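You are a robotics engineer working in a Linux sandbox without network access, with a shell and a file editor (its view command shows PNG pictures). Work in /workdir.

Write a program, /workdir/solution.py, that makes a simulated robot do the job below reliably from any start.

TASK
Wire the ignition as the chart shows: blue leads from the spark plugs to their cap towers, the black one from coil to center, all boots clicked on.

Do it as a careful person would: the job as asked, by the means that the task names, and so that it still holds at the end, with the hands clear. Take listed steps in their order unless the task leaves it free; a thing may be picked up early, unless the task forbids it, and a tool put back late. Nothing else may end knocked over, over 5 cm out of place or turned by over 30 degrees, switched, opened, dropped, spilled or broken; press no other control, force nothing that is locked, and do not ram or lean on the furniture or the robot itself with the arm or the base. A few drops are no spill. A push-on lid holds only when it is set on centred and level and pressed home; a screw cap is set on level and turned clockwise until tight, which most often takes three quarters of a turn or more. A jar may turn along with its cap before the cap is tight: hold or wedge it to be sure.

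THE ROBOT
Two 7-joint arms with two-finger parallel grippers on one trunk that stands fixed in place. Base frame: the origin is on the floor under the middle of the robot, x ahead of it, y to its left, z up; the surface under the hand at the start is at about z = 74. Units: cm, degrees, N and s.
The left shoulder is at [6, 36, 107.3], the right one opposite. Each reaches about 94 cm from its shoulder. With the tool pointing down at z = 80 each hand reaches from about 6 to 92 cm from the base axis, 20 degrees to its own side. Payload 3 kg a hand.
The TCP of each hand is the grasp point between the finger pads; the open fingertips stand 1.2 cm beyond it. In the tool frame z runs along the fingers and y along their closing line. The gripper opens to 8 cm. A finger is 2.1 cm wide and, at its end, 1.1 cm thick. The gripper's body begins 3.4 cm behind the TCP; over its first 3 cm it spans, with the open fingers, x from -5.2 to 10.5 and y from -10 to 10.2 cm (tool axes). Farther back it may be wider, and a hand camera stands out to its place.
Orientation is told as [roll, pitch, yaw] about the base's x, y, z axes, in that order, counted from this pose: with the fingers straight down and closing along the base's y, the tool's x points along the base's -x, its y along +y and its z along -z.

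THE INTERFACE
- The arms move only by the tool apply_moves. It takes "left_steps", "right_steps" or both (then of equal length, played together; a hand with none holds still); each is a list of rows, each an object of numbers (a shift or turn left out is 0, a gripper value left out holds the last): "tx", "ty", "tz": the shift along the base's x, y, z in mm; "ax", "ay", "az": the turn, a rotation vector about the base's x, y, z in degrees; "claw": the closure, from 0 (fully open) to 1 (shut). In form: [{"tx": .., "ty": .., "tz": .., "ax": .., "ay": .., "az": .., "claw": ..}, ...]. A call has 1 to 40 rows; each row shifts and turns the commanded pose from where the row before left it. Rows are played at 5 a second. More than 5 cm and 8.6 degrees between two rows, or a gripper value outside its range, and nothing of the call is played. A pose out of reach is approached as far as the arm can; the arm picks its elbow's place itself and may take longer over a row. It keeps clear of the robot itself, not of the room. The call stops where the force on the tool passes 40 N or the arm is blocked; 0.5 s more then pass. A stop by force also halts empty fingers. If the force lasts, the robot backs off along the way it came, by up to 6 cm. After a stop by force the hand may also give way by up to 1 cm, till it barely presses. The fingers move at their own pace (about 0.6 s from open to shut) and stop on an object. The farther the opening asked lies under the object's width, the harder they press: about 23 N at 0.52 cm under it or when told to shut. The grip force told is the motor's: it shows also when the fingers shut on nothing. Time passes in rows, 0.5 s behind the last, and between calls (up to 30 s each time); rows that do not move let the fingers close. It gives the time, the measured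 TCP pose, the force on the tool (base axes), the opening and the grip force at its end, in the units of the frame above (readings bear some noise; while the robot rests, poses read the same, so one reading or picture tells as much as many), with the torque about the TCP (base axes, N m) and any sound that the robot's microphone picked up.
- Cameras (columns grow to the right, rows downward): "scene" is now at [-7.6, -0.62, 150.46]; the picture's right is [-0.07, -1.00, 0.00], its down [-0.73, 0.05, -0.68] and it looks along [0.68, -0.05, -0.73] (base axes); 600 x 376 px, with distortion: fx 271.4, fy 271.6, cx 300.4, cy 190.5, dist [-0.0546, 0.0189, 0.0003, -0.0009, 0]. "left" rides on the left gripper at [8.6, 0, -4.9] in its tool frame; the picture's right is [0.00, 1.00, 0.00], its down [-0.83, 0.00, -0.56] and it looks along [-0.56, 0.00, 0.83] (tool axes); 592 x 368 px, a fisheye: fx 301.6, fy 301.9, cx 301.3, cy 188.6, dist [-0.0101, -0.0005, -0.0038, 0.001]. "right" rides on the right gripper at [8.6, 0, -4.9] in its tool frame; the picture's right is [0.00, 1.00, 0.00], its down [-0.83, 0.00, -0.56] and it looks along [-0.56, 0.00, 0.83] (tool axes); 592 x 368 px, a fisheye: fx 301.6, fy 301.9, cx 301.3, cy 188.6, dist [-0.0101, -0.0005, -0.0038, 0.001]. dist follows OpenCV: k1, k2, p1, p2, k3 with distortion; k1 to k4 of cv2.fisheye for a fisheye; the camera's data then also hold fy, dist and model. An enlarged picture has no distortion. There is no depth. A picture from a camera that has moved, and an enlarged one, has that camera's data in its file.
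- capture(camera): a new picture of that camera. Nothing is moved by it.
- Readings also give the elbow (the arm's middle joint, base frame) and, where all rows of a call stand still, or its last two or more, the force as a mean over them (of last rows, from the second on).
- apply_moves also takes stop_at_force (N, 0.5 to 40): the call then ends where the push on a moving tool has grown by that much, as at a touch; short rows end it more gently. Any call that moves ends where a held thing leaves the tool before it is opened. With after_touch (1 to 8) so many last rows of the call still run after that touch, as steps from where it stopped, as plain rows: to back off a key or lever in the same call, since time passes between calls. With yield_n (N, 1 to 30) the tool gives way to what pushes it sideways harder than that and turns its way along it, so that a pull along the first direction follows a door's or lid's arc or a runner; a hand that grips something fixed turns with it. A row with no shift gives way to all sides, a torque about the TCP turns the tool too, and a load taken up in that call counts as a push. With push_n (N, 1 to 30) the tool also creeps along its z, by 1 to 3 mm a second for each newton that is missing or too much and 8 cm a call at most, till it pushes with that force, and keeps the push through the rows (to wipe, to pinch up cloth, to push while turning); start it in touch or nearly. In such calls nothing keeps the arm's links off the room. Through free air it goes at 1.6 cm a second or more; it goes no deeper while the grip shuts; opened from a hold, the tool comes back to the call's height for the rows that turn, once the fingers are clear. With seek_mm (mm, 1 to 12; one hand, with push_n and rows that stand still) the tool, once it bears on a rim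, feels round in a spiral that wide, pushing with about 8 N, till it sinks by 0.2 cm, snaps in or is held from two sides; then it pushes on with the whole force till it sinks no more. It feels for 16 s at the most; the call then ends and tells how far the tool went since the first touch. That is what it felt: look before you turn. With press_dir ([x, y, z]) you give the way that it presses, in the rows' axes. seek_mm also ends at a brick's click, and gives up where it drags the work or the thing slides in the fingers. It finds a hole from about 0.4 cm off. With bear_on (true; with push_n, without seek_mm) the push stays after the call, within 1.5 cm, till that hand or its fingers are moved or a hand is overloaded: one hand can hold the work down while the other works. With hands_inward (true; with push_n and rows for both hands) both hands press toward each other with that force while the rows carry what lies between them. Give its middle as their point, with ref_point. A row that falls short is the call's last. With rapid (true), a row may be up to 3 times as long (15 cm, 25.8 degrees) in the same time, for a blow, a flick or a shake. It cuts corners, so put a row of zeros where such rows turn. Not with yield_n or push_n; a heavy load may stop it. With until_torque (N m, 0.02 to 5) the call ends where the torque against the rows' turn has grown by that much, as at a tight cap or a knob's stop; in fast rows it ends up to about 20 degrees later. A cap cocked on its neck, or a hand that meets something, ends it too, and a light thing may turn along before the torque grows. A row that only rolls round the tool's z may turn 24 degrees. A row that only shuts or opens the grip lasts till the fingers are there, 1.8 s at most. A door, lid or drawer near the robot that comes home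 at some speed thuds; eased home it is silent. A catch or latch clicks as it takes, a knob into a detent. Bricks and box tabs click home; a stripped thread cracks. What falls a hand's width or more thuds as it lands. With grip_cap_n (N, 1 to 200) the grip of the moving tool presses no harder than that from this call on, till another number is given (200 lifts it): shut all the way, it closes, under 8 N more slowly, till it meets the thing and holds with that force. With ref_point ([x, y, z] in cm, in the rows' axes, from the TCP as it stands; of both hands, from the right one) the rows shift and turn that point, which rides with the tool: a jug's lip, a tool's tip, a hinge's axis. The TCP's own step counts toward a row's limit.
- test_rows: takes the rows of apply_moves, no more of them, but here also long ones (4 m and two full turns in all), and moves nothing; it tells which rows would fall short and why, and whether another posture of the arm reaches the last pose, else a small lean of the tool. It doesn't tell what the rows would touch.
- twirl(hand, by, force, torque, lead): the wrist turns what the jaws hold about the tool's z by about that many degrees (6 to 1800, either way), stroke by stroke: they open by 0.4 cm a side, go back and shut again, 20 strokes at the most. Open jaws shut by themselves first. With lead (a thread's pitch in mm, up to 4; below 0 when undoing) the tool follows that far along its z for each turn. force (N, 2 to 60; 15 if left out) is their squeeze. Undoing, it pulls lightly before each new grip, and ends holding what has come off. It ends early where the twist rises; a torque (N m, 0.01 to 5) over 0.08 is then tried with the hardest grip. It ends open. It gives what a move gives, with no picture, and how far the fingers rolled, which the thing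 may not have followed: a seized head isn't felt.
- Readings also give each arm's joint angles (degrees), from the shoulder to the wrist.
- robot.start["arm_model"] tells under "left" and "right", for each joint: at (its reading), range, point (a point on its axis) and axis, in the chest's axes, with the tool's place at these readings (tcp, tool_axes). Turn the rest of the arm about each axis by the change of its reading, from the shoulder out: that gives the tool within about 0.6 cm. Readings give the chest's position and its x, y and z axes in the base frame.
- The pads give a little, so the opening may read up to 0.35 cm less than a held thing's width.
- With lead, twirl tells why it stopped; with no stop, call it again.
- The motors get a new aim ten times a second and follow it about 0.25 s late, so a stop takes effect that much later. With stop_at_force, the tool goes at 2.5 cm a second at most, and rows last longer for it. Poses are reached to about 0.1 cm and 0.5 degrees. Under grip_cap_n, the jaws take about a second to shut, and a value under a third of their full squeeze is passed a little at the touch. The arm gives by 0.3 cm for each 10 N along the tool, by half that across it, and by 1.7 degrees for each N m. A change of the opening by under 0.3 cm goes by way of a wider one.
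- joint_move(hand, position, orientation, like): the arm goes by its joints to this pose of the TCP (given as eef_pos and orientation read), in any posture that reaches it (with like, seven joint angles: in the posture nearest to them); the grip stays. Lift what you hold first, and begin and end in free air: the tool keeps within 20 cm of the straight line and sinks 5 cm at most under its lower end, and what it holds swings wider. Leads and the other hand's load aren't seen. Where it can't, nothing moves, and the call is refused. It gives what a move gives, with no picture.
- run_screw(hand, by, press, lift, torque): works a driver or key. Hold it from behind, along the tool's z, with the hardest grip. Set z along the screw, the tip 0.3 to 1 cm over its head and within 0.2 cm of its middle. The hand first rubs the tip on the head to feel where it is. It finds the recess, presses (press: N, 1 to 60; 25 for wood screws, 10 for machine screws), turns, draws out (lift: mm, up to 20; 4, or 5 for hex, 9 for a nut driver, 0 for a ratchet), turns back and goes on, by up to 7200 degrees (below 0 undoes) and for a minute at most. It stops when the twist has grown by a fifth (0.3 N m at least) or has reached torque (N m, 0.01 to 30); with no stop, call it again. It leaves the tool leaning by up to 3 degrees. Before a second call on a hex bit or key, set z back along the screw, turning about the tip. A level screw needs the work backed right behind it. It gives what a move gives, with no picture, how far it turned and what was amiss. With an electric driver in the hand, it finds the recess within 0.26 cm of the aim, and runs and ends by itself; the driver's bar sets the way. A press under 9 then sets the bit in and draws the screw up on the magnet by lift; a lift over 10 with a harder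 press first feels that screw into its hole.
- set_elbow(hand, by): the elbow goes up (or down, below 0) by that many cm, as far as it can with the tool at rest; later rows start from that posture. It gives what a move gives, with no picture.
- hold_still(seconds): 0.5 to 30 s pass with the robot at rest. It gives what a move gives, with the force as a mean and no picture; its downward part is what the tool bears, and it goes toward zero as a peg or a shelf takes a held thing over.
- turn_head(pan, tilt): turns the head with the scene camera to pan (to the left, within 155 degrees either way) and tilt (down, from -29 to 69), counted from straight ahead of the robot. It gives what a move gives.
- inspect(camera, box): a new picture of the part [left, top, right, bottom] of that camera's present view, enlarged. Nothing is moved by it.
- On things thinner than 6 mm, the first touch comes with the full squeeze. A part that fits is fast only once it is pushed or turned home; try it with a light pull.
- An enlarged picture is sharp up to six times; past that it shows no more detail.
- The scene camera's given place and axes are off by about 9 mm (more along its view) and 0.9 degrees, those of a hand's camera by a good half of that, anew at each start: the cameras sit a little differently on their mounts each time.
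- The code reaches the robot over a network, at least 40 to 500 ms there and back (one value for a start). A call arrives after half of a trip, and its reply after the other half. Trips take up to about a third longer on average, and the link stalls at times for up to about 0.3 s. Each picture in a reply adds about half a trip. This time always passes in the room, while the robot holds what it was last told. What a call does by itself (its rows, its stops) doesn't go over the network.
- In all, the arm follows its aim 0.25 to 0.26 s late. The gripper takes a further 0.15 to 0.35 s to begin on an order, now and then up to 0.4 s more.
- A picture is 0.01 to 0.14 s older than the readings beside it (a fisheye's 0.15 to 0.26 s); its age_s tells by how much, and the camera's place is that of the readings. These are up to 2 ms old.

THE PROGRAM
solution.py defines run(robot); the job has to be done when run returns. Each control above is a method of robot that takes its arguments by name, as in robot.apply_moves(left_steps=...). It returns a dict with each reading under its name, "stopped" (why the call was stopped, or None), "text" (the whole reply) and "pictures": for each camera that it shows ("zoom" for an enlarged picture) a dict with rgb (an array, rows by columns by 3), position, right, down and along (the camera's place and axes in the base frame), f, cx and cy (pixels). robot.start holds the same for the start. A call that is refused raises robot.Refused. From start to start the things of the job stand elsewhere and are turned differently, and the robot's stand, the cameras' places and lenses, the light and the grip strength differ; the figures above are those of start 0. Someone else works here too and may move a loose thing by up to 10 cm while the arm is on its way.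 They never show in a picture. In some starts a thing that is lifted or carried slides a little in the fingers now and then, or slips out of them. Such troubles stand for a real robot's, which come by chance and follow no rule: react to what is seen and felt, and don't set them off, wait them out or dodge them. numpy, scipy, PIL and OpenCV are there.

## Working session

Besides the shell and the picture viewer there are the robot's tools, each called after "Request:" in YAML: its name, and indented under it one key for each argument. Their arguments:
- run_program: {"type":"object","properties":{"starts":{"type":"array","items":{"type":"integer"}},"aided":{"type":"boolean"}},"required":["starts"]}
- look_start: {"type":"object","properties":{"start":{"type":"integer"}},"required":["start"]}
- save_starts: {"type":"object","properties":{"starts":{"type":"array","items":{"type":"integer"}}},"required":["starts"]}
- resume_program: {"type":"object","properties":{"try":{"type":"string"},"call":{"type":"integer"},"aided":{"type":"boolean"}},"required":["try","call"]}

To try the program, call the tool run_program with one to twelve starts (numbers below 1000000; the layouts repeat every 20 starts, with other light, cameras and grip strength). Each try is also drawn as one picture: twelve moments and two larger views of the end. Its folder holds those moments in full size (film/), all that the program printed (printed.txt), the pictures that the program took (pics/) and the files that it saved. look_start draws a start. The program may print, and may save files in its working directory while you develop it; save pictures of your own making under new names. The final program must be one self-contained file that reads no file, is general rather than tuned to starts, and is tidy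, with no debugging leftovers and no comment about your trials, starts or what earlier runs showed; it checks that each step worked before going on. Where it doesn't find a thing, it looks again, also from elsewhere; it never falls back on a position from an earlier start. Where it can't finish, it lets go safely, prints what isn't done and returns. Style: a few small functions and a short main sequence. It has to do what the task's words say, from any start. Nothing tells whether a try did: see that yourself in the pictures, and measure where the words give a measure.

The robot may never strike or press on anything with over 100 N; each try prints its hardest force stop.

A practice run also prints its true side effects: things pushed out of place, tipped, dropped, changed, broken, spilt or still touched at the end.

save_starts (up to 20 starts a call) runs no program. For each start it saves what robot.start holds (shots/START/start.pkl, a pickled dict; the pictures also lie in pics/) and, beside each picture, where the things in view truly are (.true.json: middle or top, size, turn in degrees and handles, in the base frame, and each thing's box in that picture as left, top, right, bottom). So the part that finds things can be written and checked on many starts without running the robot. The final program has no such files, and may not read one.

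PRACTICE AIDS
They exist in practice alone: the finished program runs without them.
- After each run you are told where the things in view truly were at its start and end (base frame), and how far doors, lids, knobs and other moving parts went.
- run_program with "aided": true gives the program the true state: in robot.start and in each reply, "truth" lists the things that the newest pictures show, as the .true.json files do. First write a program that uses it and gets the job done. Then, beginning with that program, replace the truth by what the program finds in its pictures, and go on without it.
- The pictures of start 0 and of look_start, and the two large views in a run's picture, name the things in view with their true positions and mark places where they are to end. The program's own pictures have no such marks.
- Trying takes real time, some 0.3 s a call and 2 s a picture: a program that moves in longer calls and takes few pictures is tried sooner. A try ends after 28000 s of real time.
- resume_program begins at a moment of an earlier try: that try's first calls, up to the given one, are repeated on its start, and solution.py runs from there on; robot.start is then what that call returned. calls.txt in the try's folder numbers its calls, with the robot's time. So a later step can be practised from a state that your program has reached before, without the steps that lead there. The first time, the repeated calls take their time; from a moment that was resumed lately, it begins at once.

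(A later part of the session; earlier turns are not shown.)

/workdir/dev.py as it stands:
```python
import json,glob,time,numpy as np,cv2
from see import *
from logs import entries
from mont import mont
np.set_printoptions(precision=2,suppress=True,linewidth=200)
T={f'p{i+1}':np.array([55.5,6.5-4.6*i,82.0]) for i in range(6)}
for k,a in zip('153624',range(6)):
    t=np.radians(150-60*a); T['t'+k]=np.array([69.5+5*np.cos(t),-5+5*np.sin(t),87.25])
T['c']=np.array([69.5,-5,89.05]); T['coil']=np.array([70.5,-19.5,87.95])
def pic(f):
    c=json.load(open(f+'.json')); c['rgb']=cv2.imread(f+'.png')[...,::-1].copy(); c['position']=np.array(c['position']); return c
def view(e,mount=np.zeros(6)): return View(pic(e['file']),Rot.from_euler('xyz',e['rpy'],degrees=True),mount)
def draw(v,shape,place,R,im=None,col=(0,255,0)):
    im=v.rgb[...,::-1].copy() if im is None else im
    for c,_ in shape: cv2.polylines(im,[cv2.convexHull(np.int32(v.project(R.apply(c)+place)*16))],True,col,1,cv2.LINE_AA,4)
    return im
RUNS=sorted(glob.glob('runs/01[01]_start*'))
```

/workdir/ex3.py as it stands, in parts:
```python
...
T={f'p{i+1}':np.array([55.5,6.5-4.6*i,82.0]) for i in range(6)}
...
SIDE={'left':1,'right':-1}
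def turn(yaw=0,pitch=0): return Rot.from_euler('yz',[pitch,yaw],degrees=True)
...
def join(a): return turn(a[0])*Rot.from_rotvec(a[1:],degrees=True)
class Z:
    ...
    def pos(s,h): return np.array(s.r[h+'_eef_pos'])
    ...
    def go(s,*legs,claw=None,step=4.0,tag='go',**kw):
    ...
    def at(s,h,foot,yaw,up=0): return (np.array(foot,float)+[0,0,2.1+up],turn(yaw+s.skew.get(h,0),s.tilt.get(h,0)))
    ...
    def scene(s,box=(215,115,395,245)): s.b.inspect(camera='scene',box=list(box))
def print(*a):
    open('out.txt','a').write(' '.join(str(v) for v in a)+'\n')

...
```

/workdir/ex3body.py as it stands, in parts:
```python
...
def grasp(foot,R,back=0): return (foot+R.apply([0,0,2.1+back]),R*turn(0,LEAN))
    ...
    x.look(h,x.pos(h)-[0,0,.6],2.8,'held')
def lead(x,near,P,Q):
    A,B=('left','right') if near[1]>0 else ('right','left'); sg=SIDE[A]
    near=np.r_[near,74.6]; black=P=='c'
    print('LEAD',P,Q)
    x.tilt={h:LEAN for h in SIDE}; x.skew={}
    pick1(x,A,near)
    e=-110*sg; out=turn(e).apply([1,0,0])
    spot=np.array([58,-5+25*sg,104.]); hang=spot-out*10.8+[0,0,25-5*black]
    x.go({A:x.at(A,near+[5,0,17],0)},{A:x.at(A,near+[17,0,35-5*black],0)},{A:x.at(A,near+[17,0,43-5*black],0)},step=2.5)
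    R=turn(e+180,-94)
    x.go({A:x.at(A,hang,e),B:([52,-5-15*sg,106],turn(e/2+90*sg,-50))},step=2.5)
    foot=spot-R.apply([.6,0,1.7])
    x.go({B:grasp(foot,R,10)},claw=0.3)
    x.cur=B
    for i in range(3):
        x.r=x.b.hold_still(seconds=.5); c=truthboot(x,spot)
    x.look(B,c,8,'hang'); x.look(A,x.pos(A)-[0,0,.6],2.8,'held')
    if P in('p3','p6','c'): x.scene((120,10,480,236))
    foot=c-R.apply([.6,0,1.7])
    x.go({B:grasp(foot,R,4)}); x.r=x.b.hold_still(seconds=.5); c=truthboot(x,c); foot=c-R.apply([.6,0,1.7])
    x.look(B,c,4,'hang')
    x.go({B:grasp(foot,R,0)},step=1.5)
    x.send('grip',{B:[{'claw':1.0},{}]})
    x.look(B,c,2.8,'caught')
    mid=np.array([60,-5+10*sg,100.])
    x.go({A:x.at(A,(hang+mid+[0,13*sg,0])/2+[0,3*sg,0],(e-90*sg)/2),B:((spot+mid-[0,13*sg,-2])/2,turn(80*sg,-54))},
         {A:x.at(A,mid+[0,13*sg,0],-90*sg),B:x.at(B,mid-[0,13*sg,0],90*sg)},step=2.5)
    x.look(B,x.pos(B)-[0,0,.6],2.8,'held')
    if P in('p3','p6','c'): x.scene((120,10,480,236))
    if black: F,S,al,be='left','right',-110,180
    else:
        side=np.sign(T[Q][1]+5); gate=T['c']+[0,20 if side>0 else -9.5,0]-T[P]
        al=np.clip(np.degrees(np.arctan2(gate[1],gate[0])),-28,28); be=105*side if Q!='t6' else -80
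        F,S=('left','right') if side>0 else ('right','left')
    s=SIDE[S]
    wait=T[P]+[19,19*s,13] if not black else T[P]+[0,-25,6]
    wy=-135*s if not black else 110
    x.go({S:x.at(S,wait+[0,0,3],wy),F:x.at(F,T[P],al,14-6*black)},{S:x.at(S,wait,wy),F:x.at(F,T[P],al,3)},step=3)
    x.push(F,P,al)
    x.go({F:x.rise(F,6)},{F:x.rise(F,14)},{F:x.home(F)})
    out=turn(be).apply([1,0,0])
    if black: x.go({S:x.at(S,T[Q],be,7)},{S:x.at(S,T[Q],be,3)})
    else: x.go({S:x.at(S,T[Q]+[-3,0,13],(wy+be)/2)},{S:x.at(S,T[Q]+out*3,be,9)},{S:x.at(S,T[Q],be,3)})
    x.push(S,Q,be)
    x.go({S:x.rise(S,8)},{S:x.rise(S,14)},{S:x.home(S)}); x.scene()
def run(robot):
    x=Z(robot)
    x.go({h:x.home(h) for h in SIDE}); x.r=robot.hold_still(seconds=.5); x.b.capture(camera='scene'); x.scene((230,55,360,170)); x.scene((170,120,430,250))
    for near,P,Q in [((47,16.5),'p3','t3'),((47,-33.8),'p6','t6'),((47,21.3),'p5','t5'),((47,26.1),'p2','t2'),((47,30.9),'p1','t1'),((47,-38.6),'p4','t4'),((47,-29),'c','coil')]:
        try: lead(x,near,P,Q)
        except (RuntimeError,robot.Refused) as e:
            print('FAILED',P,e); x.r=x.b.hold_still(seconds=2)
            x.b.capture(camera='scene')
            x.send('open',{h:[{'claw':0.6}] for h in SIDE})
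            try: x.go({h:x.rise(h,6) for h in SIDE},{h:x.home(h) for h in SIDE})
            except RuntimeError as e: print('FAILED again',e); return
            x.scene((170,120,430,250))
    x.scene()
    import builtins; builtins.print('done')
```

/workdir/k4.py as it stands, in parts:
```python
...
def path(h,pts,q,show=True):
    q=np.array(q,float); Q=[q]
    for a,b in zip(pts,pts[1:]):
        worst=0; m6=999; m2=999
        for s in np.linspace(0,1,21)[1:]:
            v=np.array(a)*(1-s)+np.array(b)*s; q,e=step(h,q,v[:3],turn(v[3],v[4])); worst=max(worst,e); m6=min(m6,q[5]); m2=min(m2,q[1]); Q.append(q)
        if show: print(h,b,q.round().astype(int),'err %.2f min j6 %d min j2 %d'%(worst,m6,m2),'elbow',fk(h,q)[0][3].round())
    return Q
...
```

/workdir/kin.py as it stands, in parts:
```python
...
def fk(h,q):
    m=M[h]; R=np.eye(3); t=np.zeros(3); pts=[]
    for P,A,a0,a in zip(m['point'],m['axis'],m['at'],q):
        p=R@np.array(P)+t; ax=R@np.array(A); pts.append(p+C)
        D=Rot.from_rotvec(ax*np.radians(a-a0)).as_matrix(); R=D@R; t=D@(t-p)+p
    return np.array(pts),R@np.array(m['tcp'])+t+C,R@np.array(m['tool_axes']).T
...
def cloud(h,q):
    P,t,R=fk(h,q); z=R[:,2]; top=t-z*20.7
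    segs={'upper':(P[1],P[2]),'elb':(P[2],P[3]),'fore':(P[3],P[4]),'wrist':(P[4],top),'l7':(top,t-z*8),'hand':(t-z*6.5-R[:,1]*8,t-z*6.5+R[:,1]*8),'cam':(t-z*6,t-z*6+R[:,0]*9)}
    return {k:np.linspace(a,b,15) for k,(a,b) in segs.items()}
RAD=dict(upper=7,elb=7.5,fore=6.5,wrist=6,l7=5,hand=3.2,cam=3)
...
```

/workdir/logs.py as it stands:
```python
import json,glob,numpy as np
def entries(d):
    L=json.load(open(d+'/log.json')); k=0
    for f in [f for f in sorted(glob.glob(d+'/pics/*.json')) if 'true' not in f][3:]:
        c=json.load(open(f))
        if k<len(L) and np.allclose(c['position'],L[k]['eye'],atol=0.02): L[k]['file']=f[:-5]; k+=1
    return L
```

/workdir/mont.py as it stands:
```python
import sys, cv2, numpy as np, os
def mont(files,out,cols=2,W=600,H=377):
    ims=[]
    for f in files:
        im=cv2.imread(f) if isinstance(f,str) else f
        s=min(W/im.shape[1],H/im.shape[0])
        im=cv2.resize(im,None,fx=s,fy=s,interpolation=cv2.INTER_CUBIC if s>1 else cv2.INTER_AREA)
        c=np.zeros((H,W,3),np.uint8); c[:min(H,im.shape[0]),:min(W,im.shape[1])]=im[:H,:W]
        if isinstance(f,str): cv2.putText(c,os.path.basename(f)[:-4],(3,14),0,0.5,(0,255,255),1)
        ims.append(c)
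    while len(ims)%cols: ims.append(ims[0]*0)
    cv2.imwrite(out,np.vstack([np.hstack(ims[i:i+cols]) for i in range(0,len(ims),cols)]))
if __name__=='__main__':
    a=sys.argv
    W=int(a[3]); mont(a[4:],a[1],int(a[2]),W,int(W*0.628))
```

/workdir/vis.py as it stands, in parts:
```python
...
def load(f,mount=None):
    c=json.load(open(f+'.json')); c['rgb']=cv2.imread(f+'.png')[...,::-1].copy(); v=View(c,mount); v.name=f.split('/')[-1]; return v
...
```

```bash
cd /workdir && cat > k5.py <<'E'
from k4 import *
home=[2,-11,0,139,0,52,2]
catch=[27,28,0,113,118,82,-145]
for L in (0,-7):
    print('LEAN',L)
    Q=path('left',[[52,34,102,0,0],[47,16.5,92,0,L],[47,16.5,76.7,0,L],[52,16.5,94,0,L],[64,16.5,112,0,L],[58,31,133,-90,L],[60,18,102,-90,L],[74.5,2.5,97,-135,L],[70.8,-7.5,102,-105,L],[74.3,-10.5,98,-80,L],[73.8,-7.5,92,-80,L],[73.8,-7.5,87.5,-80,L],[73.8,-7.5,102,-80,L],[52,34,102,0,0]],home)
    Q=path('left',[[58,-20,106,-90,-94+L],[58,-30,106,-90,-94+L],[60,-2,102,-90,L],[74.5,2.5,97,-135,L],[70.8,-7.5,102,-105,L],[74.3,-10.5,98,-80,L],[73.8,-7.5,87.5,-80,L]],catch)
    Q=path('right',[[58,10,106,90,-94+L],[58,20,106,90,-94+L],[60,-8,102,90,L],[74.5,-21.7,97,135,L],[70.8,-2.5,102,120,L],[73,0.5,98,105,L],[73.8,-2.5,87.5,105,L]],catch)
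    Q=path('right',[[52,-34,102,0,0],[47,-29,76.7,0,L],[64,-29,112,0,L],[58,-41,128,90,L],[60,-28,102,90,L],[69.5,-30,97,110,L],[70.5,-19.5,97,180,L],[70.5,-19.5,88.2,180,L]],home)
E
python3 k5.py
```

```text
LEAN 0
left [47, 16.5, 92, 0, 0] [ 12  -1  13 146   1  36  25] err 0.03 min j6 35 min j2 -11 elbow [ 13.  33. 139.]
left [47, 16.5, 76.7, 0, 0] [ 16  24   7 144 -12  13  34] err 0.01 min j6 13 min j2 0 elbow [ 25.  29. 133.]
left [52, 16.5, 94, 0, 0] [ 10   3  13 136  -1  41  24] err 0.01 min j6 14 min j2 2 elbow [ 15.  32. 138.]
left [64, 16.5, 112, 0, 0] [ 8 10 11 99 -2 71 20] err 0.02 min j6 42 min j2 2 elbow [ 19.  33. 137.]
left [58, 31, 133, -90, 0] [  0  -2   6  83   0 100 -85] err 0.02 min j6 72 min j2 -2 elbow [ 13.  35. 139.]
left [60, 18, 102, -90, 0] [  6   7  13 118  -2  55 -70] err 0.00 min j6 55 min j2 -4 elbow [ 17.  33. 138.]
left [74.5, 2.5, 97, -135, 0] [  15   48   17   63  -14   71 -103] err 0.03 min j6 55 min j2 8 elbow [ 33.  26. 123.]
left [70.8, -7.5, 102, -105, 0] [ 28  53  14  46 -11  82 -68] err 0.02 min j6 71 min j2 47 elbow [ 32.  20. 120.]
left [74.3, -10.5, 98, -80, 0] [ 34  63   0  33   0  84 -46] err 11.86 min j6 82 min j2 54 elbow [ 32.  18. 114.]
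left [73.8, -7.5, 92, -80, 0] [ 33  71   0  27   0  82 -47] err 18.37 min j6 70 min j2 51 elbow [ 33.  18. 110.]
left [73.8, -7.5, 87.5, -80, 0] [ 33  70   0  35   0  75 -47] err 0.03 min j6 74 min j2 69 elbow [ 33.  18. 110.]
left [73.8, -7.5, 102, -80, 0] [ 33  62   0  28   0  89 -47] err 3.14 min j6 75 min j2 54 elbow [ 33.  19. 115.]
left [52, 34, 102, 0, 0] [ 21 -12 -18 139  -5  52   6] err 0.01 min j6 52 min j2 -11 elbow [  8.  38. 140.]
left [58, -30, 106, -90, -94] [  42   43    4   80  120   56 -135] err 0.01 min j6 55 min j2 31 elbow [ 26.  17. 125.]
left [60, -2, 102, -90, 0] [ 62  25 -32  96  14  63 -64] err 0.00 min j6 43 min j2 23 elbow [ 19.  21. 133.]
left [74.5, 2.5, 97, -135, 0] [  39   48  -22   63   17   71 -116] err 0.03 min j6 63 min j2 26 elbow [ 30.  20. 123.]
left [70.8, -7.5, 102, -105, 0] [ 45  54 -25  46  20  83 -77] err 0.02 min j6 71 min j2 48 elbow [ 30.  17. 120.]
left [74.3, -10.5, 98, -80, 0] [ 34  85   0   6   0 102 -46] err 17.57 min j6 83 min j2 55 elbow [ 33.  18. 102.]
left [73.8, -7.5, 87.5, -80, 0] [ 33  71   0  34   0  75 -47] err 16.00 min j6 75 min j2 64 elbow [ 33.  18. 110.]
right [58, 20, 106, 90, -94] [  35   31    2  100  119   65 -139] err 0.00 min j6 65 min j2 23 elbow [ 25. -22. 130.]
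right [60, -8, 102, 90, 0] [ 50  14 -24 109   7  58 -67] err 0.00 min j6 46 min j2 13 elbow [ 18. -27. 136.]
right [74.5, -21.7, 97, 135, 0] [  27   34  -20   88   12   61 -130] err 0.02 min j6 57 min j2 14 elbow [ 29. -27. 129.]
right [70.8, -2.5, 102, 120, 0] [ 41  37 -19  74  12  71 -99] err 0.01 min j6 61 min j2 33 elbow [ 27. -22. 128.]
right [73, 0.5, 98, 105, 0] [ 41  48 -20  62  15  72 -83] err 0.00 min j6 70 min j2 37 elbow [ 30. -20. 123.]
right [73.8, -2.5, 87.5, 105, 0] [ 39  52 -19  70  17  60 -87] err 0.00 min j6 60 min j2 47 elbow [ 31. -19. 120.]
right [47, -29, 76.7, 0, 0] [  7  20   2 151  -3   9  12] err 0.00 min j6 8 min j2 -10 elbow [ 25. -33. 134.]
right [64, -29, 112, 0, 0] [  4   5   3 106   0  70   7] err 0.00 min j6 12 min j2 1 elbow [ 17. -35. 138.]
right [58, -41, 128, 90, 0] [ -1  -5  -4  94   0  91 -95] err 0.01 min j6 70 min j2 -5 elbow [ 11. -37. 140.]
right [60, -28, 102, 90, 0] [  5   3   3 123   0  54 -81] err 0.00 min j6 54 min j2 -6 elbow [ 16. -35. 138.]
right [69.5, -30, 97, 110, 0] [   2   21    3  105   -1   54 -104] err 0.01 min j6 53 min j2 3 elbow [ 25. -35. 134.]
right [70.5, -19.5, 97, 180, 0] [   1   27   16   98   -8   57 -161] err 0.00 min j6 53 min j2 21 elbow [ 27. -33. 132.]
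right [70.5, -19.5, 88.2, 180, 0] [   2   34   14  100  -11   47 -159] err 0.00 min j6 47 min j2 27 elbow [ 30. -33. 129.]
LEAN -7
left [47, 16.5, 92, 0, -7] [ 11  -3  15 150  -5  27  30] err 0.03 min j6 26 min j2 -11 elbow [ 12.  33. 139.]
left [47, 16.5, 76.7, 0, -7] [ 21  24   0 146 -31   5  52] err 0.02 min j6 4 min j2 -2 elbow [ 25.  29. 133.]
left [52, 16.5, 94, 0, -7] [  6   1  17 141  -6  32  28] err 0.02 min j6 5 min j2 0 elbow [ 14.  33. 139.]
left [64, 16.5, 112, 0, -7] [  4   6  15 106  -4  62  21] err 0.02 min j6 33 min j2 0 elbow [ 17.  33. 138.]
left [58, 31, 133, -90, -7] [ -3  -3   6  84   7  99 -87] err 0.03 min j6 62 min j2 -4 elbow [ 13.  36. 139.]
left [60, 18, 102, -90, -7] [  4   6  13 120   7  53 -77] err 0.00 min j6 52 min j2 -5 elbow [ 17.  33. 138.]
left [74.5, 2.5, 97, -135, -7] [  14   50   18   59   -7   75 -107] err 0.03 min j6 52 min j2 7 elbow [ 34.  26. 122.]
left [70.8, -7.5, 102, -105, -7] [ 25  49  14  53  -4  76 -70] err 0.01 min j6 74 min j2 48 elbow [ 32.  22. 122.]
left [74.3, -10.5, 98, -80, -7] [ 31  65   6  31   0  79 -46] err 1.24 min j6 76 min j2 50 elbow [ 33.  19. 113.]
left [73.8, -7.5, 92, -80, -7] [ 29  58   6  52   1  66 -49] err 1.04 min j6 65 min j2 58 elbow [ 33.  20. 117.]
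left [73.8, -7.5, 87.5, -80, -7] [ 29  61   5  53   1  61 -49] err 0.00 min j6 61 min j2 58 elbow [ 33.  20. 115.]
left [73.8, -7.5, 102, -80, -7] [ 29  58   6  38   1  80 -48] err 0.02 min j6 62 min j2 56 elbow [ 33.  20. 117.]
left [52, 34, 102, 0, 0] [ 15 -12 -13 139  -3  52   5] err 0.01 min j6 51 min j2 -11 elbow [  8.  37. 140.]
left [58, -30, 106, -90, -101] [  40   45    5   81  125   62 -140] err 0.01 min j6 61 min j2 33 elbow [ 27.  17. 124.]
left [60, -2, 102, -90, -7] [ 59  22 -29 100  20  58 -68] err 0.00 min j6 43 min j2 21 elbow [ 19.  22. 134.]
left [74.5, 2.5, 97, -135, -7] [  35   50  -19   58   22   77 -118] err 0.03 min j6 58 min j2 23 elbow [ 31.  21. 121.]
left [70.8, -7.5, 102, -105, -7] [ 44  51 -23  52  25  79 -80] err 0.01 min j6 76 min j2 49 elbow [ 29.  18. 121.]
left [74.3, -10.5, 98, -80, -7] [ 33  70   2  22   3  83 -47] err 1.22 min j6 78 min j2 51 elbow [ 33.  18. 111.]
left [73.8, -7.5, 87.5, -80, -7] [ 29  61   5  53   1  61 -49] err 0.99 min j6 61 min j2 61 elbow [ 33.  20. 115.]
right [58, 20, 106, 90, -101] [  33   33    4  100  123   72 -143] err 0.00 min j6 71 min j2 25 elbow [ 26. -22. 129.]
right [60, -8, 102, 90, -7] [ 47  12 -22 112  14  54 -72] err 0.00 min j6 46 min j2 12 elbow [ 18. -28. 136.]
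right [74.5, -21.7, 97, 135, -7] [  24   36  -18   83   18   68 -133] err 0.02 min j6 54 min j2 13 elbow [ 30. -28. 128.]
right [70.8, -2.5, 102, 120, -7] [  38   38  -17   73   18   72 -102] err 0.01 min j6 68 min j2 35 elbow [ 28. -22. 128.]
right [73, 0.5, 98, 105, -7] [ 38  46 -18  65  21  70 -86] err 0.00 min j6 70 min j2 37 elbow [ 30. -20. 124.]
right [73.8, -2.5, 87.5, 105, -7] [ 36  51 -17  72  24  59 -92] err 0.00 min j6 59 min j2 46 elbow [ 31. -20. 121.]
right [47, -29, 76.7, 0, -7] [ 12  21  -4 154  -9  -2  18] err 0.00 min j6 -2 min j2 -10 elbow [ 25. -33. 134.]
right [64, -29, 112, 0, -7] [  4   1   3 112  -1  60   8] err 0.00 min j6 1 min j2 -1 elbow [ 15. -35. 139.]
right [58, -41, 128, 90, -7] [  0  -5  -8  93   6  92 -98] err 0.02 min j6 61 min j2 -6 elbow [ 11. -37. 139.]
right [60, -28, 102, 90, -7] [  7   3   0 124   9  53 -89] err 0.00 min j6 53 min j2 -6 elbow [ 16. -35. 138.]
right [69.5, -30, 97, 110, -7] [   4   22    0  103    8   57 -111] err 0.01 min j6 53 min j2 3 elbow [ 26. -35. 133.]
right [70.5, -19.5, 97, 180, -7] [   5   30   11   90   -4   67 -163] err 0.01 min j6 57 min j2 22 elbow [ 29. -32. 130.]
right [70.5, -19.5, 88.2, 180, -7] [   5   37   10   93   -5   57 -163] err 0.00 min j6 57 min j2 30 elbow [ 31. -32. 128.]
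```

```bash
cd /workdir && cat > k5.py <<'E'
from k4 import *
home=[2,-11,0,139,0,52,2]
catch=[27,28,0,113,118,82,-145]
Q=path('right',[[52,-34,106,0,0],[58,-12,108,110,0],[58,4,108,100,-101],[58,10,106,90,-101]],home)
Q=path('right',[[52,-34,106,0,0],[62,-12,108,110,0],[58,10,106,90,-101]],home)
Q=path('left',[[52,34,106,0,0],[58,2,108,-110,0],[58,-14,108,-100,-101],[58,-20,106,-90,-101]],home)
for h,c in (('right',catch),('left',[33,37,0,98,122,75,-142])):
  for s in np.linspace(0,1,6):
    q=np.array([2,-12,0,135,0,56,2])*(1-s)+np.array(c)*s; cl=cloud(h,q); print(fk(h,q)[1].round(),{k:round(v[:,2].min()-RAD[k]) for k,v in cl.items() if k in('hand','cam','l7','wrist')})
E
python3 k5.py
```

```text
right [58, -12, 108, 110, 0] [ 18   4   7 112  -1  64 -85] err 0.02 min j6 58 min j2 -13 elbow [ 16. -32. 138.]
right [58, 4, 108, 100, -101] [   5   25   17  112  100   86 -138] err 0.00 min j6 63 min j2 4 elbow [ 26. -32. 132.]
right [58, 10, 106, 90, -101] [  10   27   20  112  113   75 -146] err 0.00 min j6 74 min j2 25 elbow [ 26. -30. 132.]
right [62, -12, 108, 110, 0] [ 15  10   8 104  -2  66 -86] err 0.02 min j6 58 min j2 -13 elbow [ 19. -31. 137.]
right [58, 10, 106, 90, -101] [   3   28   28  112  111   72 -147] err 0.00 min j6 58 min j2 10 elbow [ 27. -31. 132.]
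left [58, 2, 108, -110, 0] [ 21  13  14 101  -3  67 -75] err 0.00 min j6 58 min j2 -13 elbow [ 19.  29. 136.]
left [58, -14, 108, -100, -101] [   1   36   35  102   98   70 -139] err 0.00 min j6 57 min j2 12 elbow [ 30.  31. 129.]
left [58, -20, 106, -90, -101] [   7   40   37   98  110   59 -149] err 0.01 min j6 58 min j2 35 elbow [ 30.  28. 127.]
[ 53. -34. 105.] {'wrist': 120, 'l7': 108, 'hand': 109, 'cam': 108}
[ 53. -25. 102.] {'wrist': 116, 'l7': 105, 'hand': 102, 'cam': 105}
[ 53. -14. 101.] {'wrist': 110, 'l7': 102, 'hand': 98, 'cam': 100}
[ 54.  -5. 102.] {'wrist': 105, 'l7': 100, 'hand': 96, 'cam': 95}
[ 55.   3. 103.] {'wrist': 99, 'l7': 99, 'hand': 97, 'cam': 92}
[ 58.  10. 103.] {'wrist': 94, 'l7': 95, 'hand': 99, 'cam': 90}
[ 53.  34. 105.] {'wrist': 120, 'l7': 108, 'hand': 109, 'cam': 108}
[ 55.  23. 103.] {'wrist': 117, 'l7': 106, 'hand': 103, 'cam': 105}
[ 57.  12. 102.] {'wrist': 112, 'l7': 103, 'hand': 99, 'cam': 101}
[ 58.   0. 103.] {'wrist': 106, 'l7': 101, 'hand': 98, 'cam': 96}
[ 59. -10. 103.] {'wrist': 100, 'l7': 99, 'hand': 98, 'cam': 93}
[ 61. -17. 103.] {'wrist': 93, 'l7': 94, 'hand': 99, 'cam': 90}
```

```bash
cd /workdir && python3 - <<'E'
s=open('ex3body.py').read()
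s=s.replace("e=-110*sg","e=-90*sg").replace("[58,-5+25*sg,104.]","[58,-5+25*sg,106.]")
s=s.replace("B:([52,-5-15*sg,106],turn(e/2+90*sg,-50))}","B:([62,-5-7*sg,108],turn(110*sg))}")
s=s.replace("x.go({B:grasp(foot,R,10)},claw=0.3)","x.go({B:grasp(foot,R,10)},claw=0.3)\n    if np.linalg.norm(x.pos(B)-grasp(foot,R,10)[0])>1: raise RuntimeError('short')")
s=s.replace("turn(80*sg,-54)","turn(95*sg,-54)")
s=s.replace("{F:x.home(F)})","{F:x.home(F)}); reset(x,F)").replace("{S:x.home(S)});","{S:x.home(S)}); reset(x,S);")
s=s.replace("{S:x.at(S,T[Q]+out*3,be,9)}","{S:x.at(S,T[Q]+out*(3 if Q!='t6' else 0),be,9)}")
s=s.replace("def lead(","""def reset(x,h):
    print('  joints',h,x.r[h+'_joint angles'])
    x.r=x.b.joint_move(hand=h,position=[52,34*SIDE[h],105],orientation=[0,0,0],like=[2,-12,0,135,0,56,2])
    print('  joints',h,x.r[h+'_joint angles'],x.r['time'])
def lead(""")
s=s.replace("x.scene((170,120,430,250))\n    x.scene()","x.scene((170,120,430,250)); return\n    x.scene()")
open('ex3body.py','w').write(s)
E
cat > mk3.sh <<'E'
(cat exhead2.py; echo "def print(*a): open('out.txt','a').write(' '.join(str(v) for v in a)+'\n')"; cat ex3body.py) | sed "s/{'claw':0.6}/{'claw':0.66}/" > ex3.py; cp ex3.py solution.py; python3 -c "import ex3"
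E
sh mk3.sh
```

```text
(no output)
```

Request:
run_program:
  starts: [0,3,4]
  aided: true

```text
start 0: the program ran to its end; ended at 342 s after 263 calls; force stops 0; side effects: none; picture: runs/015_start0/film.png
truly, at the start (base frame, cm): blue spark lead middle [64.0, 16.5, 75.6]; blue lead boot middle [80.4, 16.5, 76.3], turned -180.0 degrees; blue lead boot middle [47.6, 16.5, 76.3], turned 0.0 degrees; blue spark lead middle [64.0, 21.3, 75.6]; blue lead boot middle [80.4, 21.3, 76.3], turned -180.0 degrees; blue lead boot middle [47.6, 21.3, 76.3], turned 0.0 degrees; blue spark lead middle [64.0, 26.1, 75.6]; blue lead boot middle [80.4, 26.1, 76.3], turned -180.0 degrees; blue lead boot middle [47.6, 26.1, 76.3], turned 0.0 degrees; blue spark lead middle [64.0, 30.9, 75.6]; blue lead boot middle [80.4, 30.9, 76.3], turned -180.0 degrees; blue lead boot middle [47.6, 30.9, 76.3], turned 0.0 degrees; blue spark lead middle [64.0, -33.8, 75.6]; blue lead boot middle [80.4, -33.8, 76.3], turned -180.0 degrees; blue lead boot middle [47.6, -33.8, 76.3], turned 0.0 degrees; blue spark lead middle [64.0, -38.6, 75.6]
truly, at the end (base frame, cm): blue spark lead middle [67.4, 3.4, 84.4]; blue lead boot middle [73.8, -1.9, 87.2], turned 99.0 degrees; blue lead boot middle [56.1, -2.5, 82.0], turned 19.0 degrees; blue spark lead middle [64.0, -1.0, 84.8]; blue lead boot middle [69.3, 0.6, 87.1], turned 105.0 degrees; blue lead boot middle [56.0, -11.6, 82.0], turned 25.0 degrees; blue spark lead middle [63.6, -8.9, 85.0]; blue lead boot middle [56.0, 1.6, 82.0], turned -24.0 degrees; blue lead boot middle [69.3, -10.6, 87.1], turned -106.0 degrees; blue spark lead middle [64.5, 8.0, 83.0]; blue lead boot middle [65.0, -1.9, 87.1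], turned 104.0 degrees; blue lead boot middle [56.1, 6.8, 81.9], turned 25.0 degrees; blue spark lead middle [69.5, -15.4, 82.6]; blue lead boot middle [73.9, -8.1, 87.1], turned -80.0 degrees; blue lead boot middle [56.1, -16.4, 81.9], turned 9.0 degrees; blue spark lead middle [64.2, -37.7, 74.6]

start 3: the program ran to its end; ended at 437 s after 265 calls; force stops 0; side effects: none; picture: runs/015_start3/film.png
truly, at the start (base frame, cm): blue spark lead middle [64.0, 16.5, 75.6]; blue lead boot middle [80.4, 16.5, 76.3], turned 180.0 degrees; blue lead boot middle [47.6, 16.5, 76.3], turned 0.0 degrees; blue spark lead middle [64.0, 21.3, 75.6]; blue lead boot middle [80.4, 21.3, 76.3], turned 180.0 degrees; blue lead boot middle [47.6, 21.3, 76.3], turned 0.0 degrees; blue spark lead middle [64.0, 26.1, 75.6]; blue lead boot middle [80.4, 26.1, 76.3], turned 180.0 degrees; blue lead boot middle [47.6, 26.1, 76.3], turned 0.0 degrees; blue spark lead middle [64.0, 30.9, 75.6]; blue lead boot middle [80.4, 30.9, 76.3], turned 180.0 degrees; blue lead boot middle [47.6, 30.9, 76.3], turned 0.0 degrees; blue spark lead middle [64.0, -33.8, 75.6]; blue lead boot middle [80.4, -33.8, 76.3], turned 180.0 degrees; blue lead boot middle [47.6, -33.8, 76.3], turned 0.0 degrees; blue spark lead middle [64.0, -38.6, 75.6]
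truly, at the end (base frame, cm): blue spark lead middle [68.2, 3.1, 83.8]; blue lead boot middle [73.8, -1.9, 87.1], turned 96.0 degrees; blue lead boot middle [56.1, -2.5, 82.0], turned 23.0 degrees; blue spark lead middle [64.0, -1.5, 84.8]; blue lead boot middle [69.3, 0.6, 87.1], turned 105.0 degrees; blue lead boot middle [56.0, -11.6, 82.0], turned 28.0 degrees; blue spark lead middle [63.7, -8.8, 85.0]; blue lead boot middle [56.0, 1.6, 82.0], turned -26.0 degrees; blue lead boot middle [69.3, -10.6, 87.1], turned -106.0 degrees; blue spark lead middle [62.6, 5.7, 83.1]; blue lead boot middle [65.0, -1.9, 87.1], turned 106.0 degrees; blue lead boot middle [56.1, 6.7, 81.9], turned 23.0 degrees; blue spark lead middle [69.2, -16.2, 85.6]; blue lead boot middle [73.9, -8.1, 87.1], turned -79.0 degrees; blue lead boot middle [56.1, -16.4, 81.9], turned 7.0 degrees; blue spark lead middle [60.2, -38.5, 74.6]

start 4: the program ran to its end; ended at 431 s after 263 calls; force stops 0; side effects: none; picture: runs/015_start4/film.png
truly, at the start (base frame, cm): blue spark lead middle [64.0, 16.5, 75.6]; blue lead boot middle [80.4, 16.5, 76.3], turned 180.0 degrees; blue lead boot middle [47.6, 16.5, 76.3], turned 0.0 degrees; blue spark lead middle [64.0, 21.3, 75.6]; blue lead boot middle [80.4, 21.3, 76.3], turned 180.0 degrees; blue lead boot middle [47.6, 21.3, 76.3], turned 0.0 degrees; blue spark lead middle [64.0, 26.1, 75.6]; blue lead boot middle [80.4, 26.1, 76.3], turned 180.0 degrees; blue lead boot middle [47.6, 26.1, 76.3], turned 0.0 degrees; blue spark lead middle [64.0, 30.9, 75.6]; blue lead boot middle [80.4, 30.9, 76.3], turned 180.0 degrees; blue lead boot middle [47.6, 30.9, 76.3], turned 0.0 degrees; blue spark lead middle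 [64.0, -33.8, 75.6]; blue lead boot middle [80.4, -33.8, 76.3], turned 180.0 degrees; blue lead boot middle [47.6, -33.8, 76.3], turned 0.0 degrees; blue spark lead middle [64.0, -38.6, 75.6]
truly, at the end (base frame, cm): blue spark lead middle [68.3, 3.0, 83.7]; blue lead boot middle [73.8, -1.9, 87.2], turned 95.0 degrees; blue lead boot middle [56.1, -2.5, 81.9], turned 23.0 degrees; blue spark lead middle [64.0, -1.3, 84.9]; blue lead boot middle [69.3, 0.6, 87.1], turned 105.0 degrees; blue lead boot middle [56.0, -11.6, 82.0], turned 28.0 degrees; blue spark lead middle [63.7, -8.9, 85.1]; blue lead boot middle [56.0, 1.6, 82.0], turned -24.0 degrees; blue lead boot middle [69.4, -10.6, 87.1], turned -103.0 degrees; blue spark lead middle [65.3, 8.0, 84.7]; blue lead boot middle [65.0, -1.9, 87.1], turned 104.0 degrees; blue lead boot middle [56.1, 6.7, 81.9], turned 23.0 degrees; blue spark lead middle [69.5, -15.5, 82.5]; blue lead boot middle [73.9, -8.2, 87.1], turned -80.0 degrees; blue lead boot middle [56.1, -16.4, 81.9], turned 9.0 degrees; blue spark lead middle [57.0, -37.2, 74.6]
```

```bash
cd /workdir && cut -c1-250 runs/015_start0/out.txt | grep -v "^grip" | awk '!(/truth/ && n++%4<2)'; for s in 3 4; do echo; grep -n "LEAD\|SNAP\|FAIL\|reach\|thud" runs/015_start$s/out.txt | cut -c1-300; done
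```

```text
LEAD p3 t3
    held left [ 0.53  0.07 -0.47] 2.0 1 1.72
  truth [58.4, 20.0, 105.5] -91.0 94 off [ 0.4  0.  -0.5] t 26.4
    held left [ 0.52 -0.02 -0.44] -88.0 1 1.72
  truth [58.3, 20.1, 105.5] -89.0 94 off [-0.1  0.1  0. ] t 28.8
    held right [ 0.84 -0.03 -0.28] 90.0 1 1.73
    hover left [ 0.47  0.03 -0.43] 30.0 1 1.72
push 45.2 [('left', [55.57, -2.65, 82.38], [0.1, 4.7, 17.2], 1.72, [34, 33, 4, 111, -16, 33, 79])] ['heard: snap']
  joints left [10.8, -9.0, -8.0, 141.8, -2.1, 47.2, 4.5]
  joints left [2.4, -13.4, 0.1, 136.8, 0.2, 56.8, 2.6] 51.6
    hover right [ 0.87  0.03 -0.3 ] 105.0 0 1.72
push 58.2 [('right', [73.88, -2.65, 87.43], [-2.2, -4.1, 10.7], 1.72, [22, 50, 2, 72, 6, 56, -83])] ['heard: snap']
  joints right [16.4, -9.2, -13.7, 141.1, -2.7, 47.9, 4.6]
  joints right [2.9, -13.5, -0.4, 136.8, 0.0, 56.8, 2.7] 65.5
LEAD p6 t6
    held right [ 0.64  0.04 -0.47] 1.0 1 1.73
  truth [58.0, -29.8, 105.9] 90.0 94 off [ 0.   0.2 -0.1] t 88.7
    held right [ 0.59  0.02 -0.42] 90.0 1 1.73
  truth [58.0, -29.9, 105.8] 94.0 94 off [ 0.  -0.1 -0.1] t 91.3
    held left [ 0.69  0.04 -0.32] -90.0 1 1.71
    hover right [ 0.58  0.03 -0.48] 9.0 1 1.73
push 105.4 [('right', [55.5, -16.49, 82.36], [1.1, -0.8, 1.7], 1.73, [16, 21, 4, 135, -11, 17, 22])] ['heard: snap']
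  joints right [4.2, -9.1, -1.8, 140.5, -0.3, 48.7, 2.5]
  joints right [4.2, -13.3, -1.6, 136.7, -0.4, 56.6, 2.7] 110.8
    hover left [ 0.74  0.03 -0.38] -80.0 1 1.7
push 117.3 [('left', [73.82, -7.48, 87.42], [-7.6, 3.7, 10.2], 1.7, [30, 61, 2, 51, 2, 62, -49])] ['heard: snap']
  joints left [16.8, -9.3, -14.1, 141.2, -3.2, 47.8, 5.1]
  joints left [2.3, -13.5, 0.1, 136.9, 0.3, 56.7, 2.1] 124.6
LEAD p5 t5
    held left [ 0.64 -0.03 -0.24] -1.0 1 1.73
  truth [57.8, 19.6, 106.0] -85.0 94 off [-0.2 -0.4  0. ] t 148.9
    held left [ 0.59 -0.06 -0.19] -90.0 0 1.73
  truth [57.9, 19.7, 106.0] -88.0 94 off [0.1 0.1 0. ] t 151.2
    held right [ 0.73 -0.01 -0.37] 89.0 1 1.71
    hover left [ 0.59  0.03 -0.22] 28.0 0 1.73
push 167.6 [('left', [55.52, -11.91, 82.16], [0.7, 1.2, 0.6], 1.73, [40, 42, 5, 94, -15, 41, 83])] ['heard: snap']
  joints left [10.7, -10.0, -8.3, 141.2, -1.8, 48.4, 3.7]
  joints left [2.6, -13.5, -0.1, 136.9, 0.0, 56.6, 2.5] 174.3
    hover right [ 0.7  -0.02 -0.35] 105.0 1 1.71
push 181.7 [('right', [69.53, -0.06, 87.49], [-5.9, -4.2, 2.8], 1.71, [25, 44, 3, 82, 6, 52, -81])] ['heard: snap']
  joints right [15.8, -9.5, -13.1, 140.7, -2.5, 48.3, 5.0]
  joints right [2.5, -13.6, -0.1, 137.0, 0.1, 56.3, 2.5] 188.6
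LEAD p2 t2
    held left [ 0.64 -0.03 -0.26] -1.0 0 1.74
  truth [57.9, 19.9, 106.0] -95.0 94 off [-0.1 -0.1  0. ] t 211.8
    held left [ 0.72  0.03 -0.22] -91.0 1 1.74
  truth [57.9, 19.9, 106.0] -93.0 94 off [0. 0. 0.] t 214.1
    held right [ 0.82 -0.02 -0.24] 91.0 1 1.72
    hover right [ 0.82  0.   -0.24] -26.0 0 1.72
push 229.2 [('right', [55.34, 1.97, 82.12], [-3.2, 0.4, 2.4], 1.72, [44, 33, -6, 112, -5, 31, 72])] ['heard: snap']
  joints right [23.1, -9.7, -20.4, 140.4, -4.6, 49.1, 6.0]
  joints right [2.3, -13.6, 0.1, 137.1, 0.3, 56.3, 2.4] 235.8
    hover left [ 0.76 -0.02 -0.22] -106.0 0 1.74
push 242.9 [('left', [69.5, -9.94, 87.33], [-8.1, 5.0, 11.8], 1.74, [28, 57, 10, 61, -2, 60, -70])] ['heard: snap']
  joints left [10.4, -8.6, -7.7, 141.0, -1.6, 47.6, 4.1]
  joints left [4.5, -13.5, -1.9, 136.9, -0.6, 56.7, 3.1] 250.1
LEAD p1 t1
    held left [ 0.61 -0.   -0.29] 1.0 1 1.77
  truth [58.2, 19.8, 105.9] -96.0 94 off [ 0.2 -0.2 -0.1] t 273.1
    held left [ 0.62  0.   -0.31] -89.0 0 1.77
  truth [58.1, 19.8, 105.8] -92.0 94 off [-0.1  0.  -0.1] t 275.4
    held right [ 0.72  0.   -0.49] 89.0 0 1.73
    hover left [ 0.64  0.02 -0.26] 28.0 0 1.77
push 291.0 [('left', [55.47, 6.48, 82.2], [1.0, 0.4, 2.4], 1.77, [28, 26, 2, 123, -15, 26, 72])] ['heard: snap']
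  joints left [11.2, -9.6, -8.9, 140.7, -1.9, 48.8, 3.5]
  joints left [2.5, -13.4, 0.0, 136.8, -0.2, 56.7, 2.7] 296.5
    hover right [ 0.67  0.06 -0.41] 104.0 1 1.7
push 303.0 [('right', [65.22, -2.58, 87.61], [-3.1, -0.2, 3.2], 1.73, [23, 35, 5, 97, 5, 45, -80])] ['heard: snap']
  joints right [10.8, -9.7, -8.6, 140.7, -1.3, 48.7, 3.1]
  joints right [2.6, -13.6, -0.2, 137.1, -0.1, 56.3, 2.4] 310.1
LEAD p4 t4
  truth [56.1, -16.4, 81.9] 9.0 1 off [ -1.9  13.6 -24.1] t 333.2
FAILED p4 -348 is not a number from 0 to 368
open 337.2 [('left', [57.94, -19.65, 104.59], [-0.8, 0.0, 0.5], 2.75, [-2, 46, 48, 98, 103, 53, -151]), ('right', [58.07, -40.71, 133.17], [-0.3, -0.3, 0.1], 2.73, [1, -1, -9, 81, 6, 101, -97])] ['heard: thud, thud, thud']

1:LEAD p3 t3
19:LEAD p6 t6
37:LEAD p5 t5
55:LEAD p2 t2
73:LEAD p1 t1
89:NO SNAP t1
94:LEAD p4 t4
99:FAILED p4 -351 is not a number from 0 to 368
100:open 430.5 [('left', [57.94, -19.65, 104.7], [0.0, -0.5, -0.1], 2.7, [0, 44, 45, 98, 106, 54, -151]), ('right', [58.13, -40.88, 133.13], [0.1, 0.5, 0.4], 2.74, [0, -1, -8, 81, 6, 101, -96])] ['heard: thud, thud']

1:LEAD p3 t3
19:LEAD p6 t6
37:LEAD p5 t5
55:LEAD p2 t2
73:LEAD p1 t1
91:LEAD p4 t4
96:FAILED p4 -344 is not a number from 0 to 368
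97:open 425.2 [('left', [58.16, -19.95, 104.51], [-0.1, -0.1, -0.4], 2.68, [0, 45, 45, 97, 105, 54, -151]), ('right', [57.81, -40.84, 132.98], [-0.5, -0.3, -0.6], 2.71, [2, -2, -9, 82, 6, 100, -97])] ['heard: thud, thud']
```

```bash
cd /workdir && python3 - <<'E'
from dev import *
fs=[]
for r in ['runs/015_start0','runs/015_start3']:
    L=entries(r)
    print([(e['tag'],'file' in e) for e in L[:12]])
    fs+=[e['file']+'.png' for e in L[2:9]]+[e['file']+'.png' for e in L[11:18] if e['tag'] in('hang','caught')]
mont(fs,'v/a.png',5,300,300)
E
```

```text
[('pick', True), ('held', True), ('hang', True), ('held', True), ('hang', True), ('caught', True), ('held', True), ('hover', True), ('hover', True), ('pick', True), ('held', True), ('hang', True)]
[('pick', True), ('held', True), ('hang', True), ('held', True), ('hang', True), ('caught', True), ('held', True), ('hover', True), ('hover', True), ('pick', True), ('held', True), ('hang', True)]
```

View /workdir/v/a.png

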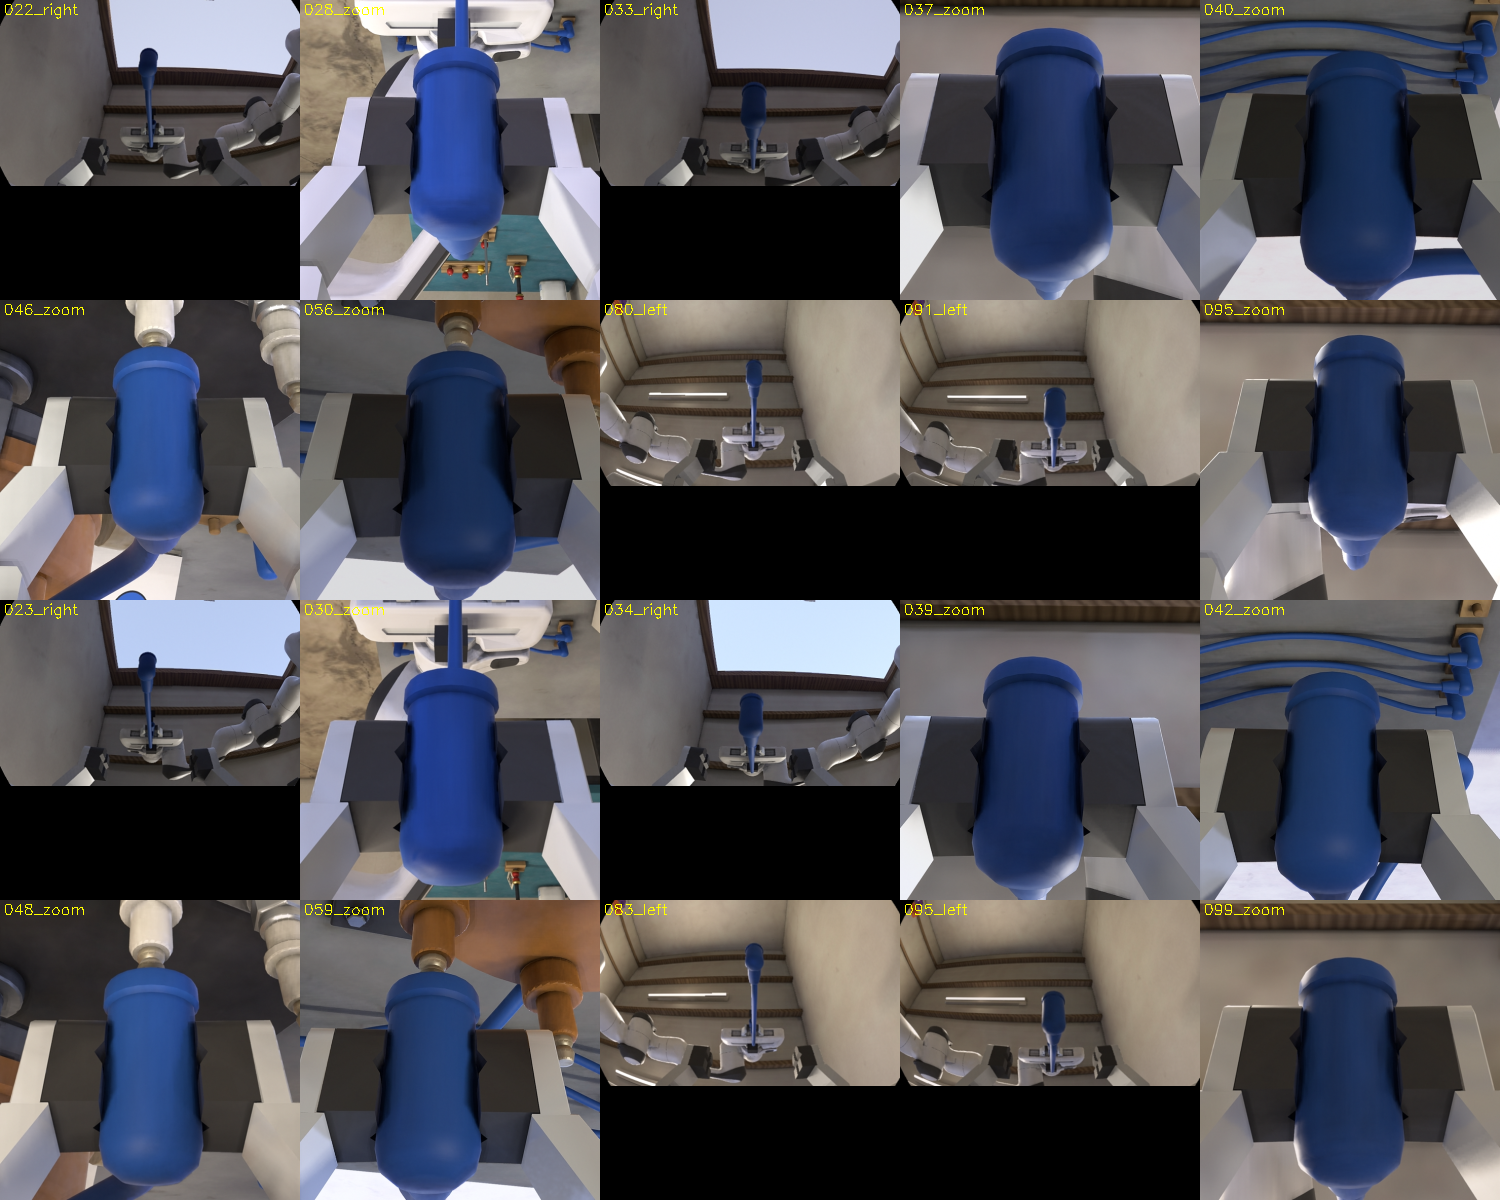

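View /workdir/runs/015_start0/film.png

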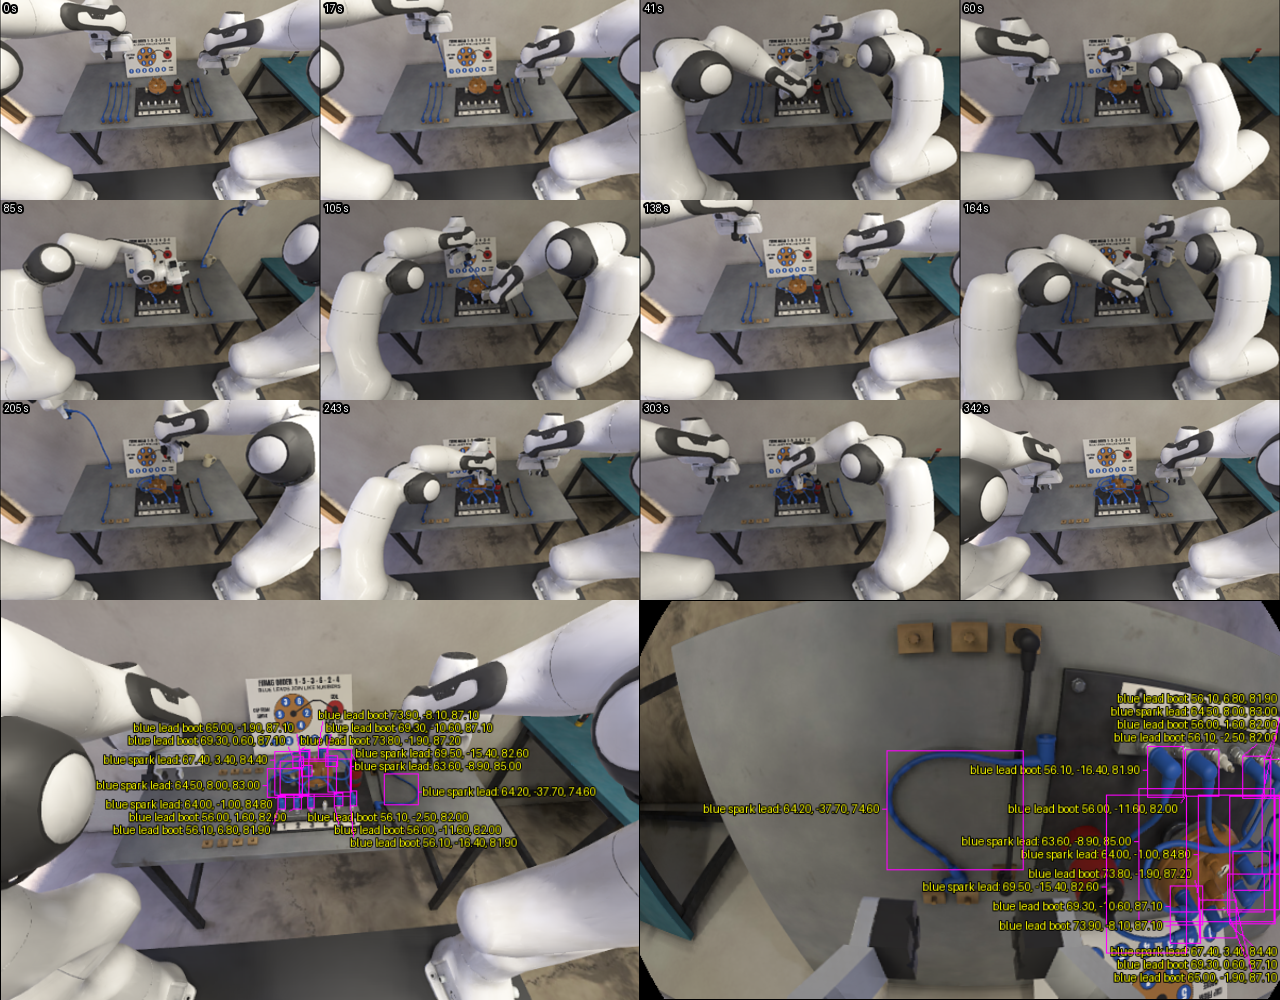

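```bash
cd /workdir && cat > logs.py <<'E'
import json,glob,numpy as np
def entries(d):
    L=json.load(open(d+'/log.json')); k=0
    for f in [f for f in sorted(glob.glob(d+'/pics/*.json')) if 'true' not in f][3:]:
        c=json.load(open(f))
        if k<len(L) and np.allclose(c['position'],L[k]['eye'],atol=0.02) and ('zoom' in f or L[k]['tag'] in('side','fail')): L[k]['file']=f[:-5]; k+=1
    return L
E
python3 - <<'E'
from dev import *
fs=[]
for r in ['runs/011_start4','runs/011_start7']:
    L=entries(r)
    fs+=[r+'/pics/004_zoom.png',r+'/pics/005_zoom.png']+[e['file']+'.png' for e in L if e['tag']=='survey'][:4]
mont(fs,'v/a.png',3,560,420)
E
```

```text
(no output)
```

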